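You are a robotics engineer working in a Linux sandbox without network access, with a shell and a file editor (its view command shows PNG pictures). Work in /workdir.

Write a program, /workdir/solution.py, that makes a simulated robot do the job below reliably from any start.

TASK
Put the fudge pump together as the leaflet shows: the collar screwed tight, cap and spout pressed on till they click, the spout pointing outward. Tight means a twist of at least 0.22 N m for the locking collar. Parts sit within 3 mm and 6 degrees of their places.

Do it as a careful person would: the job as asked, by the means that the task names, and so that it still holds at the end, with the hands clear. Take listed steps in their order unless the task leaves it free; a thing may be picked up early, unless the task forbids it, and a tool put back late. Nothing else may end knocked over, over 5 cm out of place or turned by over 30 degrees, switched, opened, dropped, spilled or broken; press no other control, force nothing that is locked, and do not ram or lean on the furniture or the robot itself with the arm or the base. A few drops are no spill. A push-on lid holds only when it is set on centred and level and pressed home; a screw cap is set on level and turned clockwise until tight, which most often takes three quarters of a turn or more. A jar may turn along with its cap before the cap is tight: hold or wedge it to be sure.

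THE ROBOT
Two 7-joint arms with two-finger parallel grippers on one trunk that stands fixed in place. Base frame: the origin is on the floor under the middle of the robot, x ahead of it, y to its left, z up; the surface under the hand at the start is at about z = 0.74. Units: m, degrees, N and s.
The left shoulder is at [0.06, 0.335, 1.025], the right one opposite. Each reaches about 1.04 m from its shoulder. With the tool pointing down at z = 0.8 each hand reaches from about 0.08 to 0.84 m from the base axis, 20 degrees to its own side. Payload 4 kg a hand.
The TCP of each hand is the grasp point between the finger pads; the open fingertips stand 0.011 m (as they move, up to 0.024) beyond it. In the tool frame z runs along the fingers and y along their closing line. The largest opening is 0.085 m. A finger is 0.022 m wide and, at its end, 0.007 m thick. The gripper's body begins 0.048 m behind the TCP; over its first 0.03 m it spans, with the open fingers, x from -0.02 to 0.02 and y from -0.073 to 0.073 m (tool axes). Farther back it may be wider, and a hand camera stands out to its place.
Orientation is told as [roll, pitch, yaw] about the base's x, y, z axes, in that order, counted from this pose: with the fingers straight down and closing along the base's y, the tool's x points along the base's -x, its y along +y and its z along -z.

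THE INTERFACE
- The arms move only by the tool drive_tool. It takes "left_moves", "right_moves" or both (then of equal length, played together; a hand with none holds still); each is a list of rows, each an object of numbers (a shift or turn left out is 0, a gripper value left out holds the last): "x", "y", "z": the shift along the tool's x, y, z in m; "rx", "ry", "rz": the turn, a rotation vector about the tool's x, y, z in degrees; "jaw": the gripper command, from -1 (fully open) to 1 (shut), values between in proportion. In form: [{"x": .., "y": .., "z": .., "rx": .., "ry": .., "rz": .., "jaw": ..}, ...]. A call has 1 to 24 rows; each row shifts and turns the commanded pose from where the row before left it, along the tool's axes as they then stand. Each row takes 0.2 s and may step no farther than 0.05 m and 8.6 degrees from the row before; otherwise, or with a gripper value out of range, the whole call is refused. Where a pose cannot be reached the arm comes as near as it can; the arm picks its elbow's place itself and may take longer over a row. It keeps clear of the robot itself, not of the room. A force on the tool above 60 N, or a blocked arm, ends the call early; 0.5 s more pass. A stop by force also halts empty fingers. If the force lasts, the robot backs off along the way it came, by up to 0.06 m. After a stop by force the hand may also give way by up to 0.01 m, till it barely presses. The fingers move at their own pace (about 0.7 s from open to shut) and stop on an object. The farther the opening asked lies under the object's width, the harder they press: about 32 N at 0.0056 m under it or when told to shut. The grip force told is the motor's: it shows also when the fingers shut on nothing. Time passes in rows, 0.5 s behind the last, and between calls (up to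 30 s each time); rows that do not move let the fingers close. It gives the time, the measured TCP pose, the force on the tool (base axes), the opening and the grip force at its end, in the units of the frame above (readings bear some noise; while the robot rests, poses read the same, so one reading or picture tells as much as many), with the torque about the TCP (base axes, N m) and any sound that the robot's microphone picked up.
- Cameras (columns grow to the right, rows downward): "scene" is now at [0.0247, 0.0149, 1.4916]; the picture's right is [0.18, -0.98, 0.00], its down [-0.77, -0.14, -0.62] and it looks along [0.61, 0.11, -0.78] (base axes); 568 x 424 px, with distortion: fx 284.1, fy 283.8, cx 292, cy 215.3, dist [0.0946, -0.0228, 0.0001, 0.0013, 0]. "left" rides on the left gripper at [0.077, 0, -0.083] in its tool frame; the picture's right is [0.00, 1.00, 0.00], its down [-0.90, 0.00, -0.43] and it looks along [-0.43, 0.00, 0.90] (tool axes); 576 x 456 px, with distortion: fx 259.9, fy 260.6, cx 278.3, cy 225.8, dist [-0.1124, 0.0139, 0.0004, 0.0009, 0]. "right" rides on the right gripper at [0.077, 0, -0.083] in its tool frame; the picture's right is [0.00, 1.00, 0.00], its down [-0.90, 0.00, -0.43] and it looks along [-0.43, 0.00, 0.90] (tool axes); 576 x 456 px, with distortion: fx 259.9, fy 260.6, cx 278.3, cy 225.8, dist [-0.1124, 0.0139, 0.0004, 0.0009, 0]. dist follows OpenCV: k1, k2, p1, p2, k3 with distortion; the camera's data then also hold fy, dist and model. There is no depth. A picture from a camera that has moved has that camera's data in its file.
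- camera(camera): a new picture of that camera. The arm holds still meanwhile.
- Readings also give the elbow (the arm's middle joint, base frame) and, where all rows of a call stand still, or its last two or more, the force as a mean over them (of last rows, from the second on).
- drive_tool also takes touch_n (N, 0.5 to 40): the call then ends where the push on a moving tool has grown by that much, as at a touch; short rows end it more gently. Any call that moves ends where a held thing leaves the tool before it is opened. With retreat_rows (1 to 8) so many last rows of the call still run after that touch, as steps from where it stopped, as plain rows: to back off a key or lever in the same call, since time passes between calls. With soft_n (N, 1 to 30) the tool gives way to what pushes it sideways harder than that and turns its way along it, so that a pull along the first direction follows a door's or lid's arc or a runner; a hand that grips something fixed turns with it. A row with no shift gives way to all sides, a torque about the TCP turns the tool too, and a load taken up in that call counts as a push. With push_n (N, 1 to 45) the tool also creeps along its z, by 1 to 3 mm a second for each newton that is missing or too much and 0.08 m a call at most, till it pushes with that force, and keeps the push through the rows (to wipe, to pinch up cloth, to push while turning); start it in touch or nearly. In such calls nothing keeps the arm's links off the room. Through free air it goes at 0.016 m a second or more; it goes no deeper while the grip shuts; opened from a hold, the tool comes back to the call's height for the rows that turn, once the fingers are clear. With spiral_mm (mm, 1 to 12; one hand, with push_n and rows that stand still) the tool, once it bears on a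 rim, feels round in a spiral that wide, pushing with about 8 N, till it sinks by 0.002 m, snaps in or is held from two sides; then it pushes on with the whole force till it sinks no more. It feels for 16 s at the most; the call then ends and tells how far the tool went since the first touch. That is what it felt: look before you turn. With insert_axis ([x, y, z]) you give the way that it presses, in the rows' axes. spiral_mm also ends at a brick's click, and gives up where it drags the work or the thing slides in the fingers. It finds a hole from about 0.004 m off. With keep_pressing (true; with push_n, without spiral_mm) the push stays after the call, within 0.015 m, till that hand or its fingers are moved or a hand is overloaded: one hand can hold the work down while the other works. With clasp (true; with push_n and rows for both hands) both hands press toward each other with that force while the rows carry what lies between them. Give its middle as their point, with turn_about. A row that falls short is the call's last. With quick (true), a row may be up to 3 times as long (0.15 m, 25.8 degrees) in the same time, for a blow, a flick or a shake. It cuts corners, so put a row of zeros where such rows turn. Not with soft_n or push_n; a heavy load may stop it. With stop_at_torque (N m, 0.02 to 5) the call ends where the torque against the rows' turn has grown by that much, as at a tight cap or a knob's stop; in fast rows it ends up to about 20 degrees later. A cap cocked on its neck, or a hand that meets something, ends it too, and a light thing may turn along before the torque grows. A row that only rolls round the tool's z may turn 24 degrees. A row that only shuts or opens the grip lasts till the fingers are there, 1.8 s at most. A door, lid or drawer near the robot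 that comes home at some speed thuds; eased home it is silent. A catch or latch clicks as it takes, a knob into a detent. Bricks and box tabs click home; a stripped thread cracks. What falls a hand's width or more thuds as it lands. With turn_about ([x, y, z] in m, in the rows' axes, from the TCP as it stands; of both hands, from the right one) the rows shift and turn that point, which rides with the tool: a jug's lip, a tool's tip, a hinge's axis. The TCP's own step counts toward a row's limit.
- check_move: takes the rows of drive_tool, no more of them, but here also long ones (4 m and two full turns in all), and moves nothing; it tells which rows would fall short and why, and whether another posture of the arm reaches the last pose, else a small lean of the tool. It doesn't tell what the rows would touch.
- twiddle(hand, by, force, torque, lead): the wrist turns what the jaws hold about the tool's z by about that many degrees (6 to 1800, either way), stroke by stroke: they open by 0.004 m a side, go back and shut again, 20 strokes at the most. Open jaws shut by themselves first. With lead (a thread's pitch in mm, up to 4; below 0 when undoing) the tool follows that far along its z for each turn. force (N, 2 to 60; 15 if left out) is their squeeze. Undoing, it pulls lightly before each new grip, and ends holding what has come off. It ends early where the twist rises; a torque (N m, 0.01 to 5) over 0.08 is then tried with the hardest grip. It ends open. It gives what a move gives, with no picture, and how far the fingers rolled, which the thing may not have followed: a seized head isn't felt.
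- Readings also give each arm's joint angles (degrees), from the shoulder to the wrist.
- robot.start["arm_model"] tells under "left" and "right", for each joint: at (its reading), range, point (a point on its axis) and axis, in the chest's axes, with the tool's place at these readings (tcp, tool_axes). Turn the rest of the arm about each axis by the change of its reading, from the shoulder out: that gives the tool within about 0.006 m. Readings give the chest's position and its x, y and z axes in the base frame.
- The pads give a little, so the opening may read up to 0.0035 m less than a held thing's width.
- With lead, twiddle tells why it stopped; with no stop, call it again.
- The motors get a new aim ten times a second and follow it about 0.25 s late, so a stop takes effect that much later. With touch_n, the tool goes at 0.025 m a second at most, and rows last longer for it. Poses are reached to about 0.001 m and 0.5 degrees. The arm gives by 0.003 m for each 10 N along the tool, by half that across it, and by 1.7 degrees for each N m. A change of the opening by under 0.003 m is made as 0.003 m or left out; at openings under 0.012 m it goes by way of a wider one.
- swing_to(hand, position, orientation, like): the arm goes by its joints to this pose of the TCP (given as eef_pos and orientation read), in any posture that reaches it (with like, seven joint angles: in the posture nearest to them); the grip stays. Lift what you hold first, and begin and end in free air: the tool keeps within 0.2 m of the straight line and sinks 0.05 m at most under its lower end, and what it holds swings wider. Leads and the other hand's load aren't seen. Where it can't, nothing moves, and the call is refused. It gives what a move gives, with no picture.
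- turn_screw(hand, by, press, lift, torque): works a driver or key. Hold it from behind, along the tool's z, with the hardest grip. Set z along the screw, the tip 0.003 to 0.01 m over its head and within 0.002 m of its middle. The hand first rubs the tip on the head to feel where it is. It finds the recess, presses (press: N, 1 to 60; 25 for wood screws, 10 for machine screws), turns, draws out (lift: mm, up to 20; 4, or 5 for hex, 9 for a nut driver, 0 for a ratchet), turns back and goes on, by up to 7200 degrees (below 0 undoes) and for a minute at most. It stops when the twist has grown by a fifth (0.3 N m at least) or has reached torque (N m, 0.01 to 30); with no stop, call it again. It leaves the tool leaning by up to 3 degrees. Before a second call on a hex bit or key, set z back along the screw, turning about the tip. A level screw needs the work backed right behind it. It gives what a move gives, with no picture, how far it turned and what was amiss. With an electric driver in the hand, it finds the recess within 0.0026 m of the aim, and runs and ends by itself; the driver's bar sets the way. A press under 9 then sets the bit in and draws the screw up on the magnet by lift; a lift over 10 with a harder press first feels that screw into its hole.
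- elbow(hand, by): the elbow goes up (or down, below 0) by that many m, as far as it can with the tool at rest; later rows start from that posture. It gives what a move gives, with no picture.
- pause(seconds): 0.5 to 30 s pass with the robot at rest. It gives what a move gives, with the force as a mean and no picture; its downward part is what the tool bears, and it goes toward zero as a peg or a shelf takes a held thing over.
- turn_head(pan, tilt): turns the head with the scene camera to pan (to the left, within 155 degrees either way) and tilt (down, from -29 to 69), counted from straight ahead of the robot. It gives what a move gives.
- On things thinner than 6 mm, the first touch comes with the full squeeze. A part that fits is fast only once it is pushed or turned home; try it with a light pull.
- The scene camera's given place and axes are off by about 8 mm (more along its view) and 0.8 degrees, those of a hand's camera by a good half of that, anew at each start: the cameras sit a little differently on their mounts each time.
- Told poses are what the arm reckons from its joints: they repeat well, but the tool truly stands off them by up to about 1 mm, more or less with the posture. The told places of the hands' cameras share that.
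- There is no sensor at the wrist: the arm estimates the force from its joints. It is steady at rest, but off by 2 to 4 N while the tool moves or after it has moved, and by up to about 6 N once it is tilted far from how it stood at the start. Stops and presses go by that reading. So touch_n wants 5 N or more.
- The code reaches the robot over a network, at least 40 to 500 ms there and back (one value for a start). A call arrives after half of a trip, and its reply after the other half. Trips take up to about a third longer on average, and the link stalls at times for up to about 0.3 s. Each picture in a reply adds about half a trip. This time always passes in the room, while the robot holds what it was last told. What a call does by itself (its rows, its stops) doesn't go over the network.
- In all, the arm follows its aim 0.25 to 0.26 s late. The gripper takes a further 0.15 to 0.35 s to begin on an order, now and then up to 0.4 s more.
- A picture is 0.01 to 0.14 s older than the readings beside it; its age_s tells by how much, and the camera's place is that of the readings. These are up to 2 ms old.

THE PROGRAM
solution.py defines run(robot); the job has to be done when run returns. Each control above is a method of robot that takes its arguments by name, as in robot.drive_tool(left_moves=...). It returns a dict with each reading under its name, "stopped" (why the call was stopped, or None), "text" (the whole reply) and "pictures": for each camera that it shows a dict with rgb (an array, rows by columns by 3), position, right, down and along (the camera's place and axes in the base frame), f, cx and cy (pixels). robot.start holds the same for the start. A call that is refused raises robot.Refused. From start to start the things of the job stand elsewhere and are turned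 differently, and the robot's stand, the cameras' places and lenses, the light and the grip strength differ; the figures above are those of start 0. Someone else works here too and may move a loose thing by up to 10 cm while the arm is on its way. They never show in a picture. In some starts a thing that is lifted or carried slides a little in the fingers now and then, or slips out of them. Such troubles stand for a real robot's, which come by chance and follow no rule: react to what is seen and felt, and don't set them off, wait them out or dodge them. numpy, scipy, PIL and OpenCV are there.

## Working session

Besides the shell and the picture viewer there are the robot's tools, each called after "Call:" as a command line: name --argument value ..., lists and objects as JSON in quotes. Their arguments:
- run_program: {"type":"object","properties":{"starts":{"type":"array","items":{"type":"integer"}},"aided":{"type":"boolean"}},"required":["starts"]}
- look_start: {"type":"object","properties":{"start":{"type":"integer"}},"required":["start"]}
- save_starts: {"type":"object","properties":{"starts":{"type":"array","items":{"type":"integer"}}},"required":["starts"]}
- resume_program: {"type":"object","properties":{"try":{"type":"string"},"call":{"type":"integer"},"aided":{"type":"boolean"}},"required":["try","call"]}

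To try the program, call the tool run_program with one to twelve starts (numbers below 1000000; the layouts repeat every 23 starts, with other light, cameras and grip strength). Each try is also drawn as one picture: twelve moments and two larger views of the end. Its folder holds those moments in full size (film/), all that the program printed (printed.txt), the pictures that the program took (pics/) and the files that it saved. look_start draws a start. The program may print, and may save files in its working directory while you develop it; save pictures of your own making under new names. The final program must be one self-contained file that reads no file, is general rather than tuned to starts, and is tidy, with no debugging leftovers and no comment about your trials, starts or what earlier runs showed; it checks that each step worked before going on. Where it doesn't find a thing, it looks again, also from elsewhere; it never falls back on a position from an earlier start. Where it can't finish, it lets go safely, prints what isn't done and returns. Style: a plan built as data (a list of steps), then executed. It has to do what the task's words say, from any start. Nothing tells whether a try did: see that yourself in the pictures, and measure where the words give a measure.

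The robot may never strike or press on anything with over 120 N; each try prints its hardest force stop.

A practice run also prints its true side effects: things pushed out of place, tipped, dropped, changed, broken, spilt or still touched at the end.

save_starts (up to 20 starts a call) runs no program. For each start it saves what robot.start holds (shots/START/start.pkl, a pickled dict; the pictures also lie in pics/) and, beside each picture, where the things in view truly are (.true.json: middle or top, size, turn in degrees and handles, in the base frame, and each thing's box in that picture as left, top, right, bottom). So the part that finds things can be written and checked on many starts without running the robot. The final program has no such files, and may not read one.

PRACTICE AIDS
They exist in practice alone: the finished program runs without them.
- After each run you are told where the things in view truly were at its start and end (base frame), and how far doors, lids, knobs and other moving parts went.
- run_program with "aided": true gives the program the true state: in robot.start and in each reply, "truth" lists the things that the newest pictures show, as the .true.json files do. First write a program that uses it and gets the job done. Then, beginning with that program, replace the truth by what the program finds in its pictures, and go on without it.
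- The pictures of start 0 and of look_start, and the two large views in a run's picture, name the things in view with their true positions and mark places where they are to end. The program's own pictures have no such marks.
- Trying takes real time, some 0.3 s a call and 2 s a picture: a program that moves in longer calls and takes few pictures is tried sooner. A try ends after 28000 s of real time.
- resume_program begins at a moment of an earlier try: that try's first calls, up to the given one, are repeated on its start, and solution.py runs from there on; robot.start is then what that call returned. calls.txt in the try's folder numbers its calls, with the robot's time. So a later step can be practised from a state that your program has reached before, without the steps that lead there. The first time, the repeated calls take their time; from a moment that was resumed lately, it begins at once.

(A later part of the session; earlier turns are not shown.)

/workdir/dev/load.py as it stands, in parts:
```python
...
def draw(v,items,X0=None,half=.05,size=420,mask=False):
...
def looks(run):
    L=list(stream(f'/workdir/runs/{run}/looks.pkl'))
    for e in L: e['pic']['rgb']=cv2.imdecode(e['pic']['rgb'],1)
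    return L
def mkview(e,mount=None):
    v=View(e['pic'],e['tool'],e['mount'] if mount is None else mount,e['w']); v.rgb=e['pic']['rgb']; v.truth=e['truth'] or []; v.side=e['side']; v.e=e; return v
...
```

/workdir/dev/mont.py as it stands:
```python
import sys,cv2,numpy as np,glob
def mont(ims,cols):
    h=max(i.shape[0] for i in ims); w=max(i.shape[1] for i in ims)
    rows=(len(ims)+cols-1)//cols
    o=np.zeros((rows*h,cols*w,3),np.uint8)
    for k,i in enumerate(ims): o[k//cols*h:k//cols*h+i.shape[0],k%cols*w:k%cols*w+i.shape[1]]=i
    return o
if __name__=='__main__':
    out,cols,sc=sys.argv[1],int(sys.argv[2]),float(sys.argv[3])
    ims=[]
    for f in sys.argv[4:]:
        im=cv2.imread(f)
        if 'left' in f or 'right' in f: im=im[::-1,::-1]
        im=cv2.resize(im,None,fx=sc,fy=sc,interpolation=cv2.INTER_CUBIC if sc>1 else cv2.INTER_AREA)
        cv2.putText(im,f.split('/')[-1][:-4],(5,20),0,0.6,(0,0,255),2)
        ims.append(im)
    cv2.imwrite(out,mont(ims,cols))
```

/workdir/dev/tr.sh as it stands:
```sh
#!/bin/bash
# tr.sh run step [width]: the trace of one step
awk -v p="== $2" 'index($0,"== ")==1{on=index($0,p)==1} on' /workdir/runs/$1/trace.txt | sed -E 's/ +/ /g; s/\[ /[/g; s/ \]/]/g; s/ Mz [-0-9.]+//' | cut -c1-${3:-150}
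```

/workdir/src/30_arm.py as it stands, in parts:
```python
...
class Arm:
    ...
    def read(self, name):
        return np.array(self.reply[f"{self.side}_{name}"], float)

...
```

Call:
run_program --starts '[48,49,51,52,54,55,57,59]' --aided true

```text
start 48: the program ran to its end; ended at 1748 s after 1085 calls; force stops 0; side effects: none; picture: runs/024_start48/film.png
truly, at the start (base frame, m): large valve ball middle [0.704, -0.198, 0.757], turned 36.0 degrees; pump spring middle [0.485, 0.072, 0.765], turned -61.0 degrees; pump plunger middle [0.758, 0.138, 0.799], turned 176.0 degrees; pump cover middle [0.626, 0.395, 0.764], turned -116.0 degrees; portion ring middle [0.788, 0.01, 0.747], turned 33.0 degrees; portion ring middle [0.706, -0.249, 0.755], turned 35.0 degrees; small valve ball middle [0.659, 0.124, 0.747], turned -76.0 degrees; locking collar middle [0.525, -0.113, 0.757], turned 176.0 degrees; plunger cap middle [0.488, -0.185, 0.757], turned -177.0 degrees; pump spout middle [0.664, -0.115, 0.761], turned 106.0 degrees; small drying board middle [0.678, -0.187, 0.772], turned -81.0 degrees; pump body middle [0.65, 0.038, 0.798], turned -90.0 degrees
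truly, at the end (base frame, m): pump cover middle [0.655, 0.05, 0.849], turned -91.0 degrees; portion ring middle [0.656, 0.056, 0.885], turned 81.0 degrees; locking collar middle [0.655, 0.056, 0.861], turned 90.0 degrees; plunger cap middle [0.655, 0.056, 0.932], turned -148.0 degrees; pump spout middle [0.654, -0.014, 0.879], turned -91.0 degrees; large drying board middle [0.681, 0.331, 0.751], turned -74.0 degrees
The pump is put together.

start 49: the program ran to its end; ended at 1647 s after 1088 calls; force stops 0; side effects: none; picture: runs/024_start49/film.png
truly, at the start (base frame, m): large valve ball middle [0.645, -0.209, 0.757], turned -80.0 degrees; pump spring middle [0.444, 0.216, 0.765], turned 106.0 degrees; pump plunger middle [0.485, 0.069, 0.799], turned 144.0 degrees; pump cover middle [0.764, 0.302, 0.761], turned 94.0 degrees; portion ring middle [0.614, -0.387, 0.747], turned 85.0 degrees; portion ring middle [0.499, -0.289, 0.747], turned 75.0 degrees; locking collar middle [0.402, -0.076, 0.757], turned -73.0 degrees; plunger cap middle [0.749, 0.048, 0.757], turned 23.0 degrees; pump spout middle [0.51, -0.082, 0.751], turned -150.0 degrees; small drying board middle [0.65, -0.245, 0.772], turned -90.0 degrees; pump body middle [0.65, -0.012, 0.798], turned -90.0 degrees; large drying board middle [0.701, 0.233, 0.751], turned -83.0 degrees
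truly, at the end (base frame, m): pump cover middle [0.656, 0.001, 0.849], turned -98.0 degrees; portion ring middle [0.656, 0.007, 0.885], turned 56.0 degrees; portion ring middle [0.656, 0.007, 0.899], turned 92.0 degrees; small valve ball middle [0.65, -0.038, 0.841], turned -93.0 degrees; locking collar middle [0.656, 0.007, 0.861], turned -56.0 degrees; plunger cap middle [0.656, 0.007, 0.932], turned 18.0 degrees; pump spout middle [0.646, -0.062, 0.879], turned -98.0 degrees
The pump is put together.

start 51: the program ran to its end; ended at 1551 s after 1087 calls; force stops 0; side effects: none; picture: runs/024_start51/film.png
truly, at the start (base frame, m): large valve ball middle [0.713, -0.294, 0.749], turned 3.0 degrees; pump spring middle [0.55, 0.364, 0.765], turned -72.0 degrees; pump plunger middle [0.61, 0.309, 0.807], turned -160.0 degrees; pump cover middle [0.727, 0.421, 0.763], turned 167.0 degrees; portion ring middle [0.865, -0.189, 0.747], turned 141.0 degrees; portion ring middle [0.768, -0.184, 0.747], turned -147.0 degrees; small valve ball middle [0.678, -0.269, 0.747], turned -32.0 degrees; locking collar middle [0.783, 0.021, 0.757], turned -10.0 degrees; plunger cap middle [0.559, -0.301, 0.757], turned 58.0 degrees; pump spout middle [0.506, -0.214, 0.751], turned -175.0 degrees; pump body middle [0.65, 0.088, 0.798], turned -90.0 degrees; small drying board middle [0.65, -0.145, 0.772], turned -90.0 degrees; large drying board middle [0.693, 0.331, 0.751], turned -100.0 degrees; fudge pump leaflet middle [0.931, 0.08, 0.873], turned -90.0 degrees
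truly, at the end (base frame, m): pump cover middle [0.653, 0.095, 0.849], turned -91.0 degrees; portion ring middle [0.653, 0.1, 0.899], turned -98.0 degrees; portion ring middle [0.653, 0.101, 0.885], turned 130.0 degrees; locking collar middle [0.653, 0.1, 0.861], turned -26.0 degrees; plunger cap middle [0.653, 0.1, 0.932], turned 164.0 degrees; pump spout middle [0.652, 0.03, 0.879], turned -92.0 degrees
put the plunger in: the plunger is not seen in its place
put the second ring on: something has been moved
The pump is put together.

start 52: the program ran to its end; ended at 1732 s after 1033 calls; force stops 0; side effects: none; picture: runs/024_start52/film.png
truly, at the start (base frame, m): large valve ball middle [0.652, -0.291, 0.757], turned 115.0 degrees; pump spring middle [0.828, 0.132, 0.765], turned 79.0 degrees; pump plunger middle [0.604, 0.015, 0.799], turned 25.0 degrees; pump cover middle [0.607, 0.347, 0.758], turned 104.0 degrees; portion ring middle [0.613, -0.132, 0.752], turned -112.0 degrees; portion ring middle [0.559, -0.104, 0.747], turned -167.0 degrees; small valve ball middle [0.657, -0.244, 0.755], turned 23.0 degrees; locking collar middle [0.851, -0.194, 0.757], turned 5.0 degrees; plunger cap middle [0.608, -0.343, 0.757], turned -87.0 degrees; pump spout middle [0.705, -0.261, 0.759], turned -55.0 degrees; small drying board middle [0.7, -0.195, 0.772], turned -90.0 degrees; pump body middle [0.7, 0.038, 0.798], turned -90.0 degrees
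truly, at the end (base frame, m): pump cover middle [0.707, 0.054, 0.849], turned -101.0 degrees; portion ring middle [0.708, 0.061, 0.899], turned 151.0 degrees; portion ring middle [0.709, 0.06, 0.885], turned -138.0 degrees; small valve ball middle [0.7, 0.015, 0.841], turned -61.0 degrees; locking collar middle [0.708, 0.06, 0.861], turned -62.0 degrees; plunger cap middle [0.709, 0.061, 0.932], turned -129.0 degrees; pump spout middle [0.695, -0.009, 0.879], turned -100.0 degrees
The pump is put together.

start 54: the program ran to its end; ended at 2044 s after 1364 calls; force stops 0; side effects: none; picture: runs/024_start54/film.png
truly, at the start (base frame, m): large valve ball middle [0.555, 0.078, 0.749], turned -144.0 degrees; pump spring middle [0.501, 0.028, 0.765], turned -72.0 degrees; pump plunger middle [0.415, 0.228, 0.752], turned -105.0 degrees; pump cover middle [0.614, 0.289, 0.765], turned 72.0 degrees; portion ring middle [0.497, -0.06, 0.747], turned 144.0 degrees; portion ring middle [0.549, -0.041, 0.747], turned 162.0 degrees; small valve ball middle [0.598, 0.077, 0.747], turned 149.0 degrees; locking collar middle [0.767, -0.065, 0.757], turned 121.0 degrees; plunger cap middle [0.539, -0.429, 0.757], turned 178.0 degrees; pump spout middle [0.75, -0.332, 0.754], turned -75.0 degrees; large drying board middle [0.602, 0.26, 0.751], turned -111.0 degrees; pump body middle [0.65, -0.012, 0.798], turned -90.0 degrees; small drying board middle [0.65, -0.245, 0.772], turned -90.0 degrees
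truly, at the end (base frame, m): pump cover middle [0.661, 0.008, 0.849], turned -91.0 degrees; portion ring middle [0.661, 0.015, 0.899], turned -50.0 degrees; portion ring middle [0.661, 0.015, 0.885], turned 139.0 degrees; locking collar middle [0.662, 0.015, 0.861], turned 92.0 degrees; plunger cap middle [0.661, 0.015, 0.932], turned -88.0 degrees; pump spout middle [0.661, -0.055, 0.879], turned -91.0 degrees; large drying board middle [0.602, 0.26, 0.751], turned -111.0 degrees
put the plunger in: the plunger stopped 40.7 mm short of its seat
put the plunger in: the plunger stopped 41.1 mm short of its seat
put the plunger in: the plunger stopped 42.6 mm short of its seat
put the plunger in: the plunger stopped 41.8 mm short of its seat
put the second ring on: the arm fell short
put the second ring on: the pump has been moved
press the spout on, pointing outward: something has been moved
The pump is put together.

start 55: the program ran to its end; ended at 2017 s after 1194 calls; force stops 0; side effects: none; picture: runs/024_start55/film.png
truly, at the start (base frame, m): large valve ball middle [0.721, 0.034, 0.749], turned -164.0 degrees; pump spring middle [0.527, 0.268, 0.765], turned -34.0 degrees; pump plunger middle [0.719, 0.289, 0.807], turned 39.0 degrees; pump cover middle [0.694, 0.47, 0.765], turned -1.0 degrees; portion ring middle [0.508, -0.092, 0.755], turned 21.0 degrees; portion ring middle [0.51, 0.119, 0.747], turned 153.0 degrees; small valve ball middle [0.546, 0.172, 0.747], turned -151.0 degrees; locking collar middle [0.581, -0.3, 0.757], turned 64.0 degrees; plunger cap middle [0.513, 0.001, 0.764], turned -82.0 degrees; pump spout middle [0.62, -0.156, 0.754], turned 120.0 degrees; small drying board middle [0.526, -0.07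, 0.772], turned -80.0 degrees; pump body middle [0.65, 0.138, 0.798], turned -90.0 degrees; large drying board middle [0.692, 0.395, 0.751], turned -86.0 degrees
truly, at the end (base frame, m): pump cover middle [0.653, 0.149, 0.849], turned -94.0 degrees; portion ring middle [0.651, 0.155, 0.899], turned 58.0 degrees; portion ring middle [0.653, 0.155, 0.885], turned 66.0 degrees; locking collar middle [0.653, 0.155, 0.861], turned 149.0 degrees; plunger cap middle [0.652, 0.155, 0.932], turned -34.0 degrees; pump spout middle [0.648, 0.085, 0.879], turned -94.0 degrees; large drying board middle [0.692, 0.395, 0.751], turned -86.0 degrees
put the plunger in: the plunger is not seen in its place
press the cap on: the cap stopped 0.3 mm short of its seat
press the cap on: the cap stopped 0.5 mm short of its seat
The pump is put together.

start 57: the program ran to its end; ended at 1760 s after 1098 calls; force stops 0; side effects: none; picture: runs/024_start57/film.png
truly, at the start (base frame, m): large valve ball middle [0.429, -0.433, 0.749], turned -11.0 degrees; pump spring middle [0.451, 0.124, 0.765], turned -126.0 degrees; pump plunger middle [0.76, 0.167, 0.799], turned -172.0 degrees; pump cover middle [0.731, 0.277, 0.759], turned 0.0 degrees; portion ring middle [0.816, -0.366, 0.747], turned 15.0 degrees; portion ring middle [0.526, -0.423, 0.747], turned -80.0 degrees; small valve ball middle [0.755, -0.294, 0.747], turned 165.0 degrees; locking collar middle [0.453, -0.179, 0.757], turned 103.0 degrees; plunger cap middle [0.429, -0.257, 0.757], turned -80.0 degrees; pump spout middle [0.647, -0.337, 0.759], turned 149.0 degrees; pump body middle [0.65, -0.062, 0.798], turned -90.0 degrees; large drying board middle [0.645, 0.184, 0.751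], turned -91.0 degrees; small drying board middle [0.662, -0.257, 0.772], turned -87.0 degrees
truly, at the end (base frame, m): pump cover middle [0.651, -0.052, 0.849], turned -90.0 degrees; portion ring middle [0.65, -0.047, 0.885], turned -69.0 degrees; portion ring middle [0.651, -0.046, 0.899], turned -154.0 degrees; small valve ball middle [0.65, -0.092, 0.841], turned 89.0 degrees; locking collar middle [0.651, -0.046, 0.861], turned 143.0 degrees; plunger cap middle [0.651, -0.046, 0.932], turned -34.0 degrees; pump spout middle [0.65, -0.116, 0.879], turned -90.0 degrees
put the spring in: something has been moved
The pump is put together.

start 59: the program ran to its end; ended at 1662 s after 1133 calls; force stops 0; side effects: none; picture: runs/024_start59/film.png
truly, at the start (base frame, m): large valve ball middle [0.581, -0.249, 0.757], turned 0.0 degrees; pump spring middle [0.633, 0.138, 0.765], turned -67.0 degrees; pump plunger middle [0.443, 0.231, 0.799], turned -123.0 degrees; pump cover middle [0.751, 0.382, 0.759], turned -118.0 degrees; portion ring middle [0.508, 0.091, 0.747], turned 120.0 degrees; portion ring middle [0.772, -0.219, 0.747], turned -74.0 degrees; small valve ball middle [0.735, 0.029, 0.747], turned 92.0 degrees; locking collar middle [0.776, -0.146, 0.757], turned 5.0 degrees; plunger cap middle [0.483, -0.084, 0.757], turned -129.0 degrees; pump spout middle [0.726, -0.266, 0.752], turned -67.0 degrees; pump body middle [0.65, 0.038, 0.798], turned -90.0 degrees; large drying board middle [0.664, 0.295, 0.751], turned -93.0 degrees; small drying board middle [0.637, -0.167, 0.772], turned -86.0 degrees
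truly, at the end (base frame, m): pump cover middle [0.652, 0.045, 0.849], turned -92.0 degrees; portion ring middle [0.653, 0.051, 0.885], turned -117.0 degrees; portion ring middle [0.653, 0.051, 0.899], turned -60.0 degrees; small valve ball middle [0.652, 0.005, 0.841], turned 31.0 degrees; locking collar middle [0.652, 0.051, 0.861], turned -9.0 degrees; plunger cap middle [0.652, 0.05, 0.932], turned -111.0 degrees; pump spout middle [0.651, -0.019, 0.879], turned -92.0 degrees; large drying board middle [0.664, 0.295, 0.751], turned -93.0 degrees
put the first ring on: the fingers did not shut on the first ring as they should
The pump is put together.
```

```bash
cd /workdir; dev/tr.sh 024_start54 "put the plunger" 150 | grep -v "picture\|swing\|drive 1 \[" | head -90
```

```text
== put the plunger in 250
 258 t401 l drive 1 jaw [469.3 279.7 894.5] F [-1.5 0.9 0.5] w 85.1 
 searched plunger 3v 0.04 score 0.51 err [-0.3 0.5 -0.1] tilt 94.8/96 0.4s
 searched plunger 3v 0.28 score 0.51 err [-0.3 0.5 -0.1] tilt 94.8/96 0.5s
 refit plunger err [-0.3 0.5 -1.7] tilt 95.9/96 
 picking plunger aside=False right cost 7.5 swivel -35 w 11.5 lean 90 bearing 159 0.3s
 277 t429 r drive 1 jaw [382.8 240.7 822.3] F [-0.5 -1. 1.1] w 23.9 
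 refit plunger err [-0.1 0.8 -2.1] tilt 96.1/96 
 281 t433 r drive 2 [385.5 240.8 791.7] F [0.3 1.1 0.1] w 23.9 
 283 t436 r drive 6 {'touch_n': 8} [387.7 240. 767.] F [-0.3 -0.4 1.7] w 23.9 
 285 t438 r drive 1 jaw [387.6 240.1 766.8] F [-0.3 -0.8 1.6] w 11.5 
 287 t441 r drive 4 [387.8 239.6 796.4] F [0.7 1.6 -1.7] w 11.5 
 sight_load plunger err [-1.1 2.1 -1.8] tilt 0.4/0 like 0.22 held [-86.4 0. 20.9] 89.3 
 refit body err [2.3 -3. 0.] tilt 0.0/0 yaw -5.1 
 298 t459 r drive 3 [650.1 -18. 951.7] F [-0.3 0.8 0.6] w 11.5 
 sight_load plunger err [-1.1 2.1 -1.8] tilt 0.9/1 like 0.23 held [-86.2 -0. 22.3] 88.4 
 310 t471 r drive 18 {'touch_n': 7} [650.1 -18. 941.5] F [0.1 0.3 2.7] w 11.5 stopped in row 5 (right): TOUCH 
 above 42.7 
 312 t489 r drive 2 {'push_n': 8, 'spiral_mm': 3, 'T': [(121.0, 0.757), (-85.0, 0.798)]} [648.1 -14.9 939.6] F [-0.1 -3.2 9.] w 11.5 
 above 40.7 
 above 1.8 
 SETBACK the plunger stopped 40.7 mm short of its seat
 319 t497 r drive 4 [647.4 -14.1 971.3] F [-0.3 0.6 0.8] w 11.5 
 sight_load plunger err [-1.7 5.1 -1.5] tilt 0.4/4 like 0.23 held [-84.4 -0. 23.8] 88.1 
 refit body err [2.3 -3. 0.] tilt 0.0/0 yaw -5.1 
 326 t504 r drive 3 [650.5 -18.6 950.] F [0.8 0.2 1.6] w 11.5 
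 sight_load plunger err [-1.5 5.9 -0.8] tilt 0.3/5 like 0.26 held [-84.3 -0. 23.8] 88.1 
 332 t510 r drive 18 {'touch_n': 7} [650.2 -19.2 940.1] F [0.5 0.1 2.8] w 11.5 stopped in row 5 (right): TOUCH 
 above 43.0 
 334 t528 r drive 2 {'push_n': 8, 'spiral_mm': 3, 'T': [(121.0, 0.757), (-85.0, 0.798)]} [647.9 -17.5 938.2] F [3.1 -2.1 8.7] w 12.0 
 above 41.1 
 above 0.0 
 SETBACK the plunger stopped 41.1 mm short of its seat
 341 t535 r drive 3 [645.5 -16.8 967.6] F [-0.9 -0.4 0.8] w 11.5 
 sight_load plunger err [-2. 0.3 -6.1] tilt 97.1/100 like 0.34 held [-83.7 0. 22.2] 89.3 
 350 t552 r drive 2 [517.1 78.8 809.9] F [-0.7 1.5 1.4] w 11.5 
 352 t557 r drive 15 {'touch_n': 7} [518.1 79.4 767.8] F [0.1 -0.1 1.1] w 11.5 
 354 t559 r drive 1 jaw [517.7 79.3 766.6] F [-0.3 0.9 0.7] w 23.7 
 356 t562 r drive 5 [522.4 81.5 811.7] F [1.4 0.1 0.3] w 23.7 
 searched plunger 3v 0.04 score 0.46 err [0.8 -0.2 0.8] tilt 95.5/96 0.4s
 searched plunger 3v 0.28 score 0.46 err [0.8 -0.2 0.8] tilt 95.5/96 0.7s
 refit plunger err [1. -0. -0.1] tilt 95.5/96 
 picking plunger aside=False right cost 6.5 swivel 0 w 11.5 lean 90 bearing 32 0.7s
 382 t603 r drive 1 jaw [528.7 80.1 821.1] F [-0.2 0.7 1.1] w 23.7 
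 refit plunger err [1.1 -0. -0.4] tilt 95.3/96 
 386 t606 r drive 2 [526. 78.5 790.9] F [0.2 1.2 0.3] w 23.7 
 388 t610 r drive 6 {'touch_n': 8} [524. 77.1 765.6] F [-0.7 0. 2.] w 23.7 
 390 t612 r drive 1 jaw [523.9 77.1 765.6] F [-0.8 0. 2.2] w 11.5 
 392 t614 r drive 3 [523.8 77. 796.3] F [0.5 -1.2 -0.4] w 11.5 
 sight_load plunger err [-0.2 -0. 0.2] tilt 0.5/1 like 0.21 held [-85.8 -0. 17.4] 89.4 
 refit body err [2.3 -3. 0.] tilt 0.0/0 yaw -5.1 
 401 t630 r drive 3 [653.7 -14.4 950.6] F [-0.1 -0.5 0.2] w 11.5 
 sight_load plunger err [-0.8 -0.6 0.4] tilt 0.4/2 like 0.22 held [-85.8 -0. 18.3] 88.9 
 419 t648 r drive 18 {'touch_n': 7} [653.8 -14.7 942.] F [0.4 1.4 2.3] w 11.5 stopped in row 4 (right): TOUCH 
 above 43.9 
 421 t666 r drive 2 {'push_n': 8, 'spiral_mm': 3, 'T': [(121.0, 0.757), (-85.0, 0.798)]} [653.2 -17.1 940.7] F [3.8 0.5 6.4] w 11.5 
 above 42.6 
 above 0.4 
 SETBACK the plunger stopped 42.6 mm short of its seat
 428 t674 r drive 4 [651.4 -17. 971.] F [-2. 1.5 0.5] w 11.5 
 sight_load plunger err [-1.2 0.3 -0.2] tilt 0.3/1 like 0.21 held [-85.2 0. 18.5] 89.1 
 refit body err [2.3 -3. 0.] tilt 0.0/0 yaw -5.1 
 435 t682 r drive 3 [649.1 -15. 950.] F [0.1 2. 0.] w 11.5 
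 sight_load plunger err [-1.7 0.3 -0.] tilt 1.1/1 like 0.24 held [-84.9 0. 20.2] 88.2 
 441 t688 r drive 18 {'touch_n': 7} [649.6 -15.1 941.] F [-1.5 -1.1 2.3] w 11.5 stopped in row 5 (right): TOUCH 
 above 43.6 
 443 t706 r drive 2 {'push_n': 8, 'spiral_mm': 3, 'T': [(121.0, 0.757), (-85.0, 0.798)]} [650.3 -16.7 939.3] F [-0.4 1.4 8.8] w 11.5 
 above 41.8 
 SETBACK the plunger stopped 41.8 mm short of its seat
 448 t712 r drive 4 [651.2 -19.3 966.9] F [0.1 -0.1 -0.1] w 11.5 
 sight_load plunger err [-1.4 0.5 -0.2] tilt 97.0/97 like 0.32 held [-84.4 -0. 19.] 89.2 
 457 t731 r drive 2 [517.1 61. 806.9] F [-0.3 0.4 1.] w 11.5 
 459 t736 r drive 15 {'touch_n': 7} [517.8 61.2 766.2] F [-1. -1.5 4.2] w 11.5 
 461 t738 r drive 1 jaw [517.6 60.1 763.6] F [2.1 0.3 1.9] w 23.7 
 463 t741 r drive 5 [522.8 58. 808.2] F [-0.6 -0.2 -1.2] w 23.7 
 searched plunger 3v 0.04 score 0.51 err [1. -0. 0.9] tilt 95.2/96 0.3s
 searched plunger 3v 0.28 score 0.51 err [1. -0. 0.9] tilt 95.2/96 0.4s
 refit plunger err [1. -0.1 0.8] tilt 95.3/96 
 picking plunger aside=False right cost 7.1 swivel 0 w 11.5 lean -90 bearing 149 0.5s
 489 t783 r drive 1 jaw [524.7 58. 821.1] F [-0.5 0.1 2.] w 23.7 
 refit plunger err [0.9 -0.3 1.4] tilt 94.7/96 
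 493 t786 r drive 2 [521.4 59. 791.9] F [0.3 -0.1 -0.1] w 23.7 
 501 t795 r drive 6 {'touch_n': 8} [519.9 60.1 767.6] F [0.8 0.2 1.9] w 23.7 
 503 t797 r drive 1 jaw [520.1 60.1 767.8] F [0.8 0.2 1.9] w 11.5 
 505 t800 r drive 4 [519.4 59.9 797.6] F [-1. 0.3 -0.3] w 11.5 
 sight_load plunger err [-1.9 -1.2 0.7] tilt 1.6/1 like 0.42 held [86.3 -0. 19.3] -88.5 
 refit body err [0.8 -2.1 0.1] tilt 0.0/0 yaw -4.1 
 516 t818 r drive 3 [645. -13.6 950.8] F [-0.1 0. 1.5] w 11.5 
 sight_load plunger err [-1.9 -1.4 -0.2] tilt 0.3/3 like 0.41 held [86.5 -0. 18.7] -88.8 
 522 t825 r drive 18 {'touch_n': 7} [644. -12.5 939.3] F [-2.3 -0.5 1.] w 11.5 stopped in row 6 (right): TOUCH 
```

```bash
cd /workdir && for r in 51 55; do dev/tr.sh 024_start$r "put the plunger" 150 | grep -v "picture\|swing\|drive 1 \[" | tail -n +9; done
```

```text
 269 t382 l drive 6 {'touch_n': 8} [610.8 308.9 846.9] F [0.4 -0.1 0.7] w 24.0 
 271 t384 l drive 1 jaw [610.8 308.8 846.9] F [0.3 0.4 1.3] w 12.0 
 273 t387 l drive 4 [611.1 308.5 876.9] F [0.1 -0.5 -1.3] w 12.0 
 sight_load plunger err [-0.2 0.4 0.5] tilt 0.0/0 like 0.37 held [-0.6 -0. 98.8] -0.2 
 refit body err [0. -0.5 -0.1] tilt 0.0/0 yaw 0.1 
 281 t399 l drive 3 [649.3 98.6 963.2] F [-0.5 -0.4 -1.5] w 12.0 
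 sight_load plunger err [0.7 0.3 0.2] tilt 0.3/0 like 0.45 held [-0.5 -0.1 98.7] -0.1 
 289 t409 l drive 18 {'touch_n': 7} [650.6 99. 910.7] F [-1.3 -0.3 0.2] w 12.0 stopped in row 18 (left): TOUCH 
 above 0.1 
 above 0.1 
 291 t412 l drive 1 jaw [650.3 99.1 910.8] F [-0.6 -0.6 -0.3] w 23.6 
 293 t414 l drive 5 [650.2 99.2 956.1] F [0.5 0.8 -1.1] w 23.6 
 299 t425 l drive 1 jaw [574.8 53.9 895.3] F [0.2 1.4 0.4] w 85.3 
 refit body err [0.1 -0.4 -0.2] tilt 0.0/0 yaw 0.0 
 sight_seat plunger score 0.64 None 
 SETBACK the plunger is not seen in its place
 refit body err [0.1 -0.3 -0.2] tilt 0.0/0 yaw 0.1 
 sight_seat plunger score 0.53 dz 0.0 yaw 0.0 err [-0.4 -0.1 -0.2] tilt 0.0/0 
 refit body err [0.2 -0.3 -0.2] tilt 0.0/0 yaw 0.2 
 sight_seat plunger score 0.51 dz 0.1 yaw 0.0 err [-0.4 -0.1 -0.1] tilt 0.0/0 
 266 t480 l drive 6 {'touch_n': 8} [717.8 289.2 846.7] F [0.6 -0.2 0.3] w 23.6 
 268 t483 l drive 1 jaw [717.9 289.2 847.] F [0.3 -0.3 0.2] w 12.1 
 270 t486 l drive 4 [718.5 289.4 877.5] F [1.1 0.2 -1.1] w 12.1 
 sight_load plunger err [0.1 -0.7 -0.3] tilt 0.1/0 like 0.37 held [0.8 0. 99.] -0.1 
 refit body err [-0.6 -0.3 -0.1] tilt 0.0/0 yaw -0.4 
 278 t500 l drive 3 [649. 150.2 964.2] F [1. -0.5 -0.8] w 12.1 
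 sight_load plunger err [0.1 -1. 0.1] tilt 0.5/1 like 0.48 held [0.6 0. 98.8] 0.1 
 292 t520 l drive 18 {'touch_n': 7} [650.2 150. 911.1] F [0.1 0.6 0.4] w 12.1 stopped in row 18 (left): TOUCH 
 above 0.5 
 above 0.5 
 294 t523 l drive 1 jaw [650.2 149.9 911.2] F [0. 0.8 0.2] w 23.6 
 296 t526 l drive 5 [649.2 150.2 956.5] F [0.5 0.5 0.4] w 23.6 
 302 t540 l drive 1 jaw [578.4 99.2 894.8] F [2.3 -1.1 0.2] w 85.1 
 refit body err [-0.1 -0. -0.3] tilt 0.0/0 yaw -0.6 
 sight_seat plunger score 0.67 dz 10.0 yaw 0.0 err [-0.8 0.5 9.7] tilt 0.0/0 
 SETBACK the plunger is not seen in its place
 refit body err [-0.2 0.1 -0.3] tilt 0.0/0 yaw -0.6 
 sight_seat plunger score 0.59 dz -0.1 yaw 0.0 err [-1.1 0.2 -0.4] tilt 0.0/0 
 refit body err [-0.2 -0. -0.3] tilt 0.0/0 yaw -0.5 
 sight_seat plunger score 0.59 dz -0.3 yaw 0.0 err [-1.1 0.3 -0.6] tilt 0.0/0 
```

```bash
cd /workdir && dev/tr.sh 024_start54 "put the spring" 150 | grep -v "picture\|swing\|drive 1 \[" | tail -n +6; grep -h "refit body\|^==" runs/024_start54/trace.txt | head -24 | cut -c1-80; dev/tr.sh 024_start54 "put the second ring" 170 | grep -v "picture" | tail -n +14 | head -50
```

```text
 200 t297 r drive 1 jaw [527.4 2.4 840.1] F [-0.8 0.9 0.7] w 45.3 
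 refit spring err [-2.1 1.2 -0.1] tilt 0.0/0 
 204 t301 r drive 2 [513.9 14.9 815.3] F [0.9 -0.4 1.7] w 45.3 
 206 t304 r drive 6 {'touch_n': 8} [503.4 25.3 795.5] F [-1.5 -0.5 0.9] w 45.3 
 208 t307 r drive 1 jaw [504.3 25. 794.8] F [0. -0.8 0.7] w 33.6 
 210 t309 r drive 4 [504.1 24.7 825.] F [0.1 -0.8 -1.6] w 33.6 
 sight_load spring err [0.8 0.1 -0.1] tilt 0.2/0 like 0.52 held [-26. -0. 49.2] 35.5 
 refit body err [-0.8 1.3 -0.1] tilt 0.0/0 yaw 0.1 
 219 t331 r drive 4 [644.8 6.2 920.1] F [-0.4 3.3 1.] w 33.6 
 sight_load spring err [0.1 0.1 -0.] tilt 0.8/0 like 0.51 held [-26.5 -0. 49.] 36.1 
 233 t345 r drive 10 {'touch_n': 7} [644.8 6.3 908.7] F [1.3 2.3 1.9] w 33.6 stopped in row 5 (right): TOUCH 
 above 22.7 
 235 t366 r drive 2 {'push_n': 8, 'spiral_mm': 3, 'T': [(121.0, 0.757), (-85.0, 0.798)]} [640.5 10. 880.] F [4.6 -1.2 10.5] w 33.6 
 above -6.1 
 239 t371 r drive 1 jaw [640.3 9.9 880.1] F [-0.1 1.4 1.2] w 45.5 
 241 t374 r drive 5 [619.3 31.2 914.3] F [0.8 0.9 1.] w 45.5 
 247 t385 r drive 1 jaw [603.4 -24.7 894.7] F [0.4 0.5 2.4] w 85.1 
 refit body err [2.3 -3. -0.] tilt 0.0/0 yaw -5.1 
 sight_seat spring score 0.69 dz 0.0 yaw 0.0 err [0.5 0.6 -0.] tilt 0.0/0 
== find the parts 0
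 refit body err [ 0.2  0.  -0.5] tilt 0.0/0 yaw -0.0 
== drop one valve ball in 56
 refit body err [ 0.4  0.2 -0.2] tilt 0.0/0 yaw -0.1 
 refit body err [ 0.3  0.6 -0.2] tilt 0.0/0 yaw 0.2 
== drop the other valve ball in 119
 refit body err [ 0.5  0.1 -0.2] tilt 0.0/0 yaw 0.4 
 refit body err [-1.   0.5 -0.2] tilt 0.0/0 yaw 0.6 
== put the spring in 183
 refit body err [-0.8  1.3 -0.1] tilt 0.0/0 yaw 0.1 
 refit body err [ 2.3 -3.  -0. ] tilt 0.0/0 yaw -5.1 
== put the plunger in 250
 refit body err [ 2.3 -3.   0. ] tilt 0.0/0 yaw -5.1 
 refit body err [ 2.3 -3.   0. ] tilt 0.0/0 yaw -5.1 
 refit body err [ 2.3 -3.   0. ] tilt 0.0/0 yaw -5.1 
 refit body err [ 2.3 -3.   0. ] tilt 0.0/0 yaw -5.1 
 refit body err [ 0.8 -2.1  0.1] tilt 0.0/0 yaw -4.1 
 refit body err [-0.3  1.4 -0.4] tilt 0.0/0 yaw 0.4 
== make room round the pump 548
== put the cover on 549
 refit body err [ 1.1  1.1 -0. ] tilt 0.0/0 yaw -0.0 
== screw the collar on tight 634
 refit body err [-0.9  0.5 -0.1] tilt 0.0/0 yaw -0.4 
 refit body err [ 0.2  1.  -0.1] tilt 0.0/0 yaw 0.2 
 1011 t1523 l drive 1 jaw [517.1 -26.6 812.9] F [-1.7 0.1 -1.5] w 37.5 
 refit second ring err [-0.1 0. -0.2] tilt 0.0/0 
 1015 t1526 l drive 2 [508.6 -43.3 791.5] F [-3.5 1.8 5.] w 38.0 
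 1017 t1528 l drive 1 [507.9 -44.2 790.8] F [-5.6 0.2 10.1] w 38.4 
 1019 t1530 l drive 1 [507.6 -43.6 791.] F [-7.1 -2.6 16.] w 38.9 
 1021 t1532 l drive 1 [507.5 -43.6 791.1] F [-9.6 -2.4 20.8] w 38.9 
 SETBACK the arm fell short
 1024 t1536 l drive 1 jaw [504.5 -44.6 788.1] F [-13. -4.9 16.3] w 51.5 
 1026 t1538 l drive 5 [521.2 -17.6 811.8] F [-3.9 -3.9 -0.8] w 50.4 
 1028 t1541 l swing [520.9 -16.3 906.] F [-0.5 0.8 -2.9] w 50.8 [17 50 -3 67 -33 77 113]
 1029 t1544 l swing [518.4 269.9 984.] F [-0.2 1. -1.8] w 50.8 [-6 24 -1 90 -20 68 73]
 1030 t1546 l swing [359.5 470. 1020.7] F [-0.5 2.6 -0.9] w 50.8 [-26 -1 3 114 -6 59 32]
 1032 t1550 r swing [480.5 -283.6 967.5] F [-0.1 1.8 1.6] w 85.1 [13 12 7 110 0 46 9]
 1033 t1552 r swing [448.9 -6.8 894.7] F [-1. -0.1 1.] w 85.1 [40 27 -1 104 6 34 -13]
 1037 t1557 r swing [489.1 -147. 894.8] F [0.3 2.2 1.] w 85.1 [20 23 -2 112 -4 31 14]
 1041 t1561 r swing [486.2 -66.5 1010.6] F [0.1 0.7 1.5] w 85.1 [31 18 -1 94 0 53 0]
 searched second ring 3v 0.04 score 0.75 err [-0.3 0.5 0.] tilt 0.0/0 0.3s
 searched second ring 3v 0.28 score 0.75 err [-0.3 0.5 0.] tilt 0.0/0 0.4s
 refit second ring err [-0.3 0.4 -0.1] tilt 0.0/0 
 picking second ring aside=False right cost 1.6 swivel 0 w 25.7 lean 35 bearing -71 1.9s
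 1045 t1574 r swing [484. -22.7 896.2] F [-1.1 2.7 2.] w 85.1 [53 50 2 68 28 84 -131]
 1046 t1575 r swing [484.5 -22.7 812.] F [0.8 1.9 3.3] w 85.1 [54 57 3 71 28 75 -136]
 1048 t1578 r drive 1 jaw [484.4 -22.6 812.3] F [0.8 1.5 3.9] w 37.5 
 refit second ring err [-0.4 0.4 -0.3] tilt 0.0/0 
 1052 t1582 r drive 2 [489.3 -39.4 787.3] F [1. 1.4 1.1] w 37.5 
 1054 t1584 r drive 5 {'touch_n': 8} [494.9 -53.4 766.3] F [-0.8 2.5 3.7] w 37.5 
 1056 t1587 r drive 1 jaw [494.8 -52.9 766.8] F [-0.9 2.5 3.7] w 25.5 
 1058 t1589 r drive 3 [494.5 -52.8 797.] F [-0.1 1. 0.6] w 25.5 
 1060 t1592 r swing [494.2 -52.9 973.6] F [-0.2 2.4 1.6] w 25.5 [51 43 4 66 27 90 -125]
 1061 t1599 r swing [518.9 -47.4 920.6] F [-2.7 1.8 1.9] w 25.5 [29 42 0 68 -4 77 -18]
 1062 t1605 r swing [641.4 -64. 971.7] F [-0.2 0.4 2.7] w 25.5 [9 41 0 71 -38 64 91]
 sight_load second ring err [-0.8 0.4 -0.6] tilt 0.2/0 like 0.45 held [-9.7 -0. 26.6] 35.0 
 gone body 
 searched body 1v 0.04 score 0.48 err [-2.4 -0.1 0.] tilt 0.0/0 yaw 2.9 0.2s
 searched body 1v 0.28 score 0.48 err [-2.4 -0.1 0.] tilt 0.0/0 yaw 2.9 0.2s
 refit body err [-1.7 -0.3 -0.1] tilt 0.0/0 yaw 0.8 
 SETBACK the pump has been moved
 1067 t1611 r swing [665.4 -54.8 973.1] F [-1.3 1.8 2.5] w 25.5 [9 49 -1 54 -35 76 93]
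 sight_load second ring err [-0.2 0.7 -1.2] tilt 0.0/0 like 0.43 held [-9.6 -0. 26.8] 34.9 
 refit body err [-1.1 -0.2 -0.1] tilt 0.0/0 yaw 1.0 
 rod_offset [0.1 -0.3 0.] err [-1.1 0.7 -0.1] tilt 0.0/0 
 1071 t1614 r drive 4 [661.4 7.3 966.2] F [0. -0.1 1.4] w 25.5 
 sight_load second ring err [-0.3 1.2 -1.5] tilt 0.0/0 like 0.40 held [-9.8 -0. 26.8] 34.9 
 1075 t1618 r drive 1 [661.2 7. 961.1] F [-0.7 1.4 3.6] w 25.5 
 1077 t1620 r drive 1 [661.5 8.1 961.7] F [-1.1 0.8 3.9] w 25.5 
 1079 t1622 r drive 1 [661.2 6.6 961.8] F [-0.5 0.1 4.] w 25.5 
 1081 t1623 r drive 1 [661.5 6.7 961.2] F [0. 0.2 3.8] w 25.5 
 1083 t1628 r drive 16 {'touch_n': 7} [661.8 8.5 918.3] F [-2.7 -0.6 7.8] w 25.5 
 above -1.2 
 above -1.2 
```

```bash
cd /workdir && python - <<'E'
exec(open('/workdir/dev/load.py').read())
L=looks('024_start54'); ims=[]
for e in L:
    if 930<e['n']<1070:
        print(e['n'],e['side'][0],[(t['name'].split()[-1],t['centre'],t['yaw']) for t in e['truth'] if t['name'] in('pump cover','portion ring','plunger cap','pump spout')])
    if e['n'] in(1014,1036): ims.append(draw(mkview(e),[],size=576)); print({k:(v[:3,3]*1000).round() for k,v in e['poses'].items()})
cv2.imwrite('pics/a.png',np.hstack(ims))
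E
dev/tr.sh 024_start54 "put the second ring" 170 | grep -v "picture" | head -14
```

```text
933 r [('cover', [0.65, -0.002, 0.849], -86.0), ('ring', [0.497, -0.06, 0.747], 144.0), ('ring', [0.549, -0.041, 0.747], 162.0), ('cap', [0.539, -0.429, 0.757], 178.0), ('spout', [0.75, -0.332, 0.754], -75.0)]
954 r [('cover', [0.65, -0.002, 0.849], -86.0), ('ring', [0.497, -0.06, 0.747], 144.0), ('ring', [0.617, -0.048, 0.954], 143.0), ('cap', [0.539, -0.429, 0.757], 178.0), ('spout', [0.75, -0.332, 0.754], -75.0)]
958 r [('cover', [0.65, -0.002, 0.849], -86.0), ('ring', [0.497, -0.06, 0.747], 144.0), ('ring', [0.649, 0.003, 0.947], 143.0), ('cap', [0.539, -0.429, 0.757], 178.0), ('spout', [0.75, -0.332, 0.754], -75.0)]
982 r [('cover', [0.65, -0.002, 0.849], -86.0), ('ring', [0.497, -0.06, 0.747], 144.0), ('ring', [0.65, 0.004, 0.885], 142.0), ('cap', [0.539, -0.429, 0.757], 178.0), ('spout', [0.75, -0.332, 0.754], -75.0)]
986 r [('cover', [0.65, -0.002, 0.849], -86.0), ('ring', [0.497, -0.06, 0.747], 144.0), ('ring', [0.65, 0.004, 0.885], 142.0), ('cap', [0.539, -0.429, 0.757], 178.0), ('spout', [0.75, -0.332, 0.754], -75.0)]
990 r [('cover', [0.65, -0.002, 0.849], -86.0), ('ring', [0.497, -0.06, 0.747], 144.0), ('ring', [0.65, 0.004, 0.885], 142.0), ('cap', [0.539, -0.429, 0.757], 178.0), ('spout', [0.75, -0.332, 0.754], -75.0)]
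995 r [('cover', [0.65, -0.002, 0.849], -86.0), ('ring', [0.497, -0.06, 0.747], 144.0), ('ring', [0.65, 0.004, 0.885], 142.0), ('cap', [0.539, -0.429, 0.757], 178.0), ('spout', [0.75, -0.332, 0.754], -75.0)]
999 r [('cover', [0.65, -0.002, 0.849], -86.0), ('ring', [0.497, -0.06, 0.747], 144.0), ('ring', [0.65, 0.004, 0.885], 142.0), ('cap', [0.539, -0.429, 0.757], 178.0), ('spout', [0.75, -0.332, 0.754], -75.0)]
1003 r [('cover', [0.65, -0.002, 0.849], -86.0), ('ring', [0.497, -0.06, 0.747], 144.0), ('ring', [0.65, 0.004, 0.885], 142.0), ('cap', [0.539, -0.429, 0.757], 178.0), ('spout', [0.75, -0.332, 0.754], -75.0)]
1014 l [('cover', [0.65, -0.002, 0.849], -86.0), ('ring', [0.497, -0.06, 0.747], 144.0), ('ring', [0.65, 0.004, 0.885], 143.0), ('cap', [0.539, -0.429, 0.757], 178.0), ('spout', [0.75, -0.332, 0.754], -75.0)]
{'leaflet': array([840., -24., 741.]), 'small board': array([ 649., -245.,  739.]), 'large board': array([602., 261., 740.]), 'body': array([650.,  -7., 739.]), 'second ring': array([496., -60., 740.]), 'cap': array([ 539., -428.,  740.]), 'spout': array([ 778., -299.,  753.])}
1036 r [('cover', [0.661, 0.008, 0.849], -91.0), ('ring', [0.497, -0.06, 0.747], 144.0), ('ring', [0.662, 0.015, 0.885], 138.0), ('cap', [0.539, -0.429, 0.757], 178.0), ('spout', [0.75, -0.332, 0.754], -75.0)]
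{'leaflet': array([840., -24., 741.]), 'small board': array([ 649., -245.,  739.]), 'large board': array([602., 261., 740.]), 'body': array([650.,  -7., 739.]), 'second ring': array([497., -60., 740.]), 'cap': array([ 539., -428.,  740.]), 'spout': array([ 778., -299.,  753.])}
1040 r [('cover', [0.661, 0.008, 0.849], -91.0), ('ring', [0.497, -0.06, 0.747], 144.0), ('ring', [0.662, 0.015, 0.885], 138.0), ('cap', [0.539, -0.429, 0.757], 178.0), ('spout', [0.75, -0.332, 0.754], -75.0)]
1044 r [('cover', [0.661, 0.008, 0.849], -91.0), ('ring', [0.497, -0.06, 0.747], 144.0), ('ring', [0.662, 0.015, 0.885], 138.0), ('cap', [0.539, -0.429, 0.757], 178.0), ('spout', [0.75, -0.332, 0.754], -75.0)]
1051 r [('cover', [0.661, 0.008, 0.849], -91.0), ('ring', [0.497, -0.06, 0.747], 144.0), ('ring', [0.662, 0.015, 0.885], 138.0), ('cap', [0.539, -0.429, 0.757], 178.0), ('spout', [0.75, -0.332, 0.754], -75.0)]
1065 r [('cover', [0.661, 0.008, 0.849], -91.0), ('ring', [0.643, -0.057, 0.952], -60.0), ('ring', [0.662, 0.015, 0.885], 138.0), ('cap', [0.539, -0.429, 0.757], 178.0), ('spout', [0.75, -0.332, 0.754], -75.0)]
== put the second ring on 990
 992 t1494 r swing [489. -147.3 894.7] F [0.1 1.2 1.8] w 85.1 [20 23 -2 112 -5 31 15]
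 996 t1499 r swing [415.3 -29. 895.] F [-1.1 -1.2 2.2] w 85.1 [42 23 1 111 4 32 -13]
 1000 t1503 r swing [452.6 -87.9 1009.9] F [1. 3.3 1.5] w 85.1 [31 13 0 101 0 51 0]
 searched second ring 3v 0.04 score 0.76 err [-0.5 0.2 0.] tilt 0.0/0 0.3s
 searched second ring 3v 0.28 score 0.76 err [-0.5 0.2 0.] tilt 0.0/0 0.3s
 refit second ring err [-0.6 0.3 -0.1] tilt 0.0/0 
 picking second ring aside=False left cost 1.4 swivel 0 w 25.7 lean 35 bearing -122 1.3s
 1004 t1510 r swing [455. -310.6 1017.] F [-1.3 1.8 1.8] w 85.1 [3 6 2 108 -3 55 16]
 1005 t1512 r swing [359. -469.3 1019.5] F [0. 1.9 2.8] w 85.1 [-13 -2 16 114 -5 58 32]
 1007 t1516 l swing [517.9 264.4 978.8] F [-0.8 1. -1.8] w 85.1 [-3 24 2 92 -21 66 75]
 1008 t1519 l swing [517.2 -26.9 896.5] F [0.8 0. -1.5] w 85.1 [21 48 1 71 -37 73 117]
 1009 t1520 l swing [518.1 -28.8 819.9] F [-2. -0.1 11.] w 85.1 [19 54 -2 75 -37 62 123]
 1011 t1523 l drive 1 jaw [517.1 -26.6 812.9] F [-1.7 0.1 -1.5] w 37.5 
```

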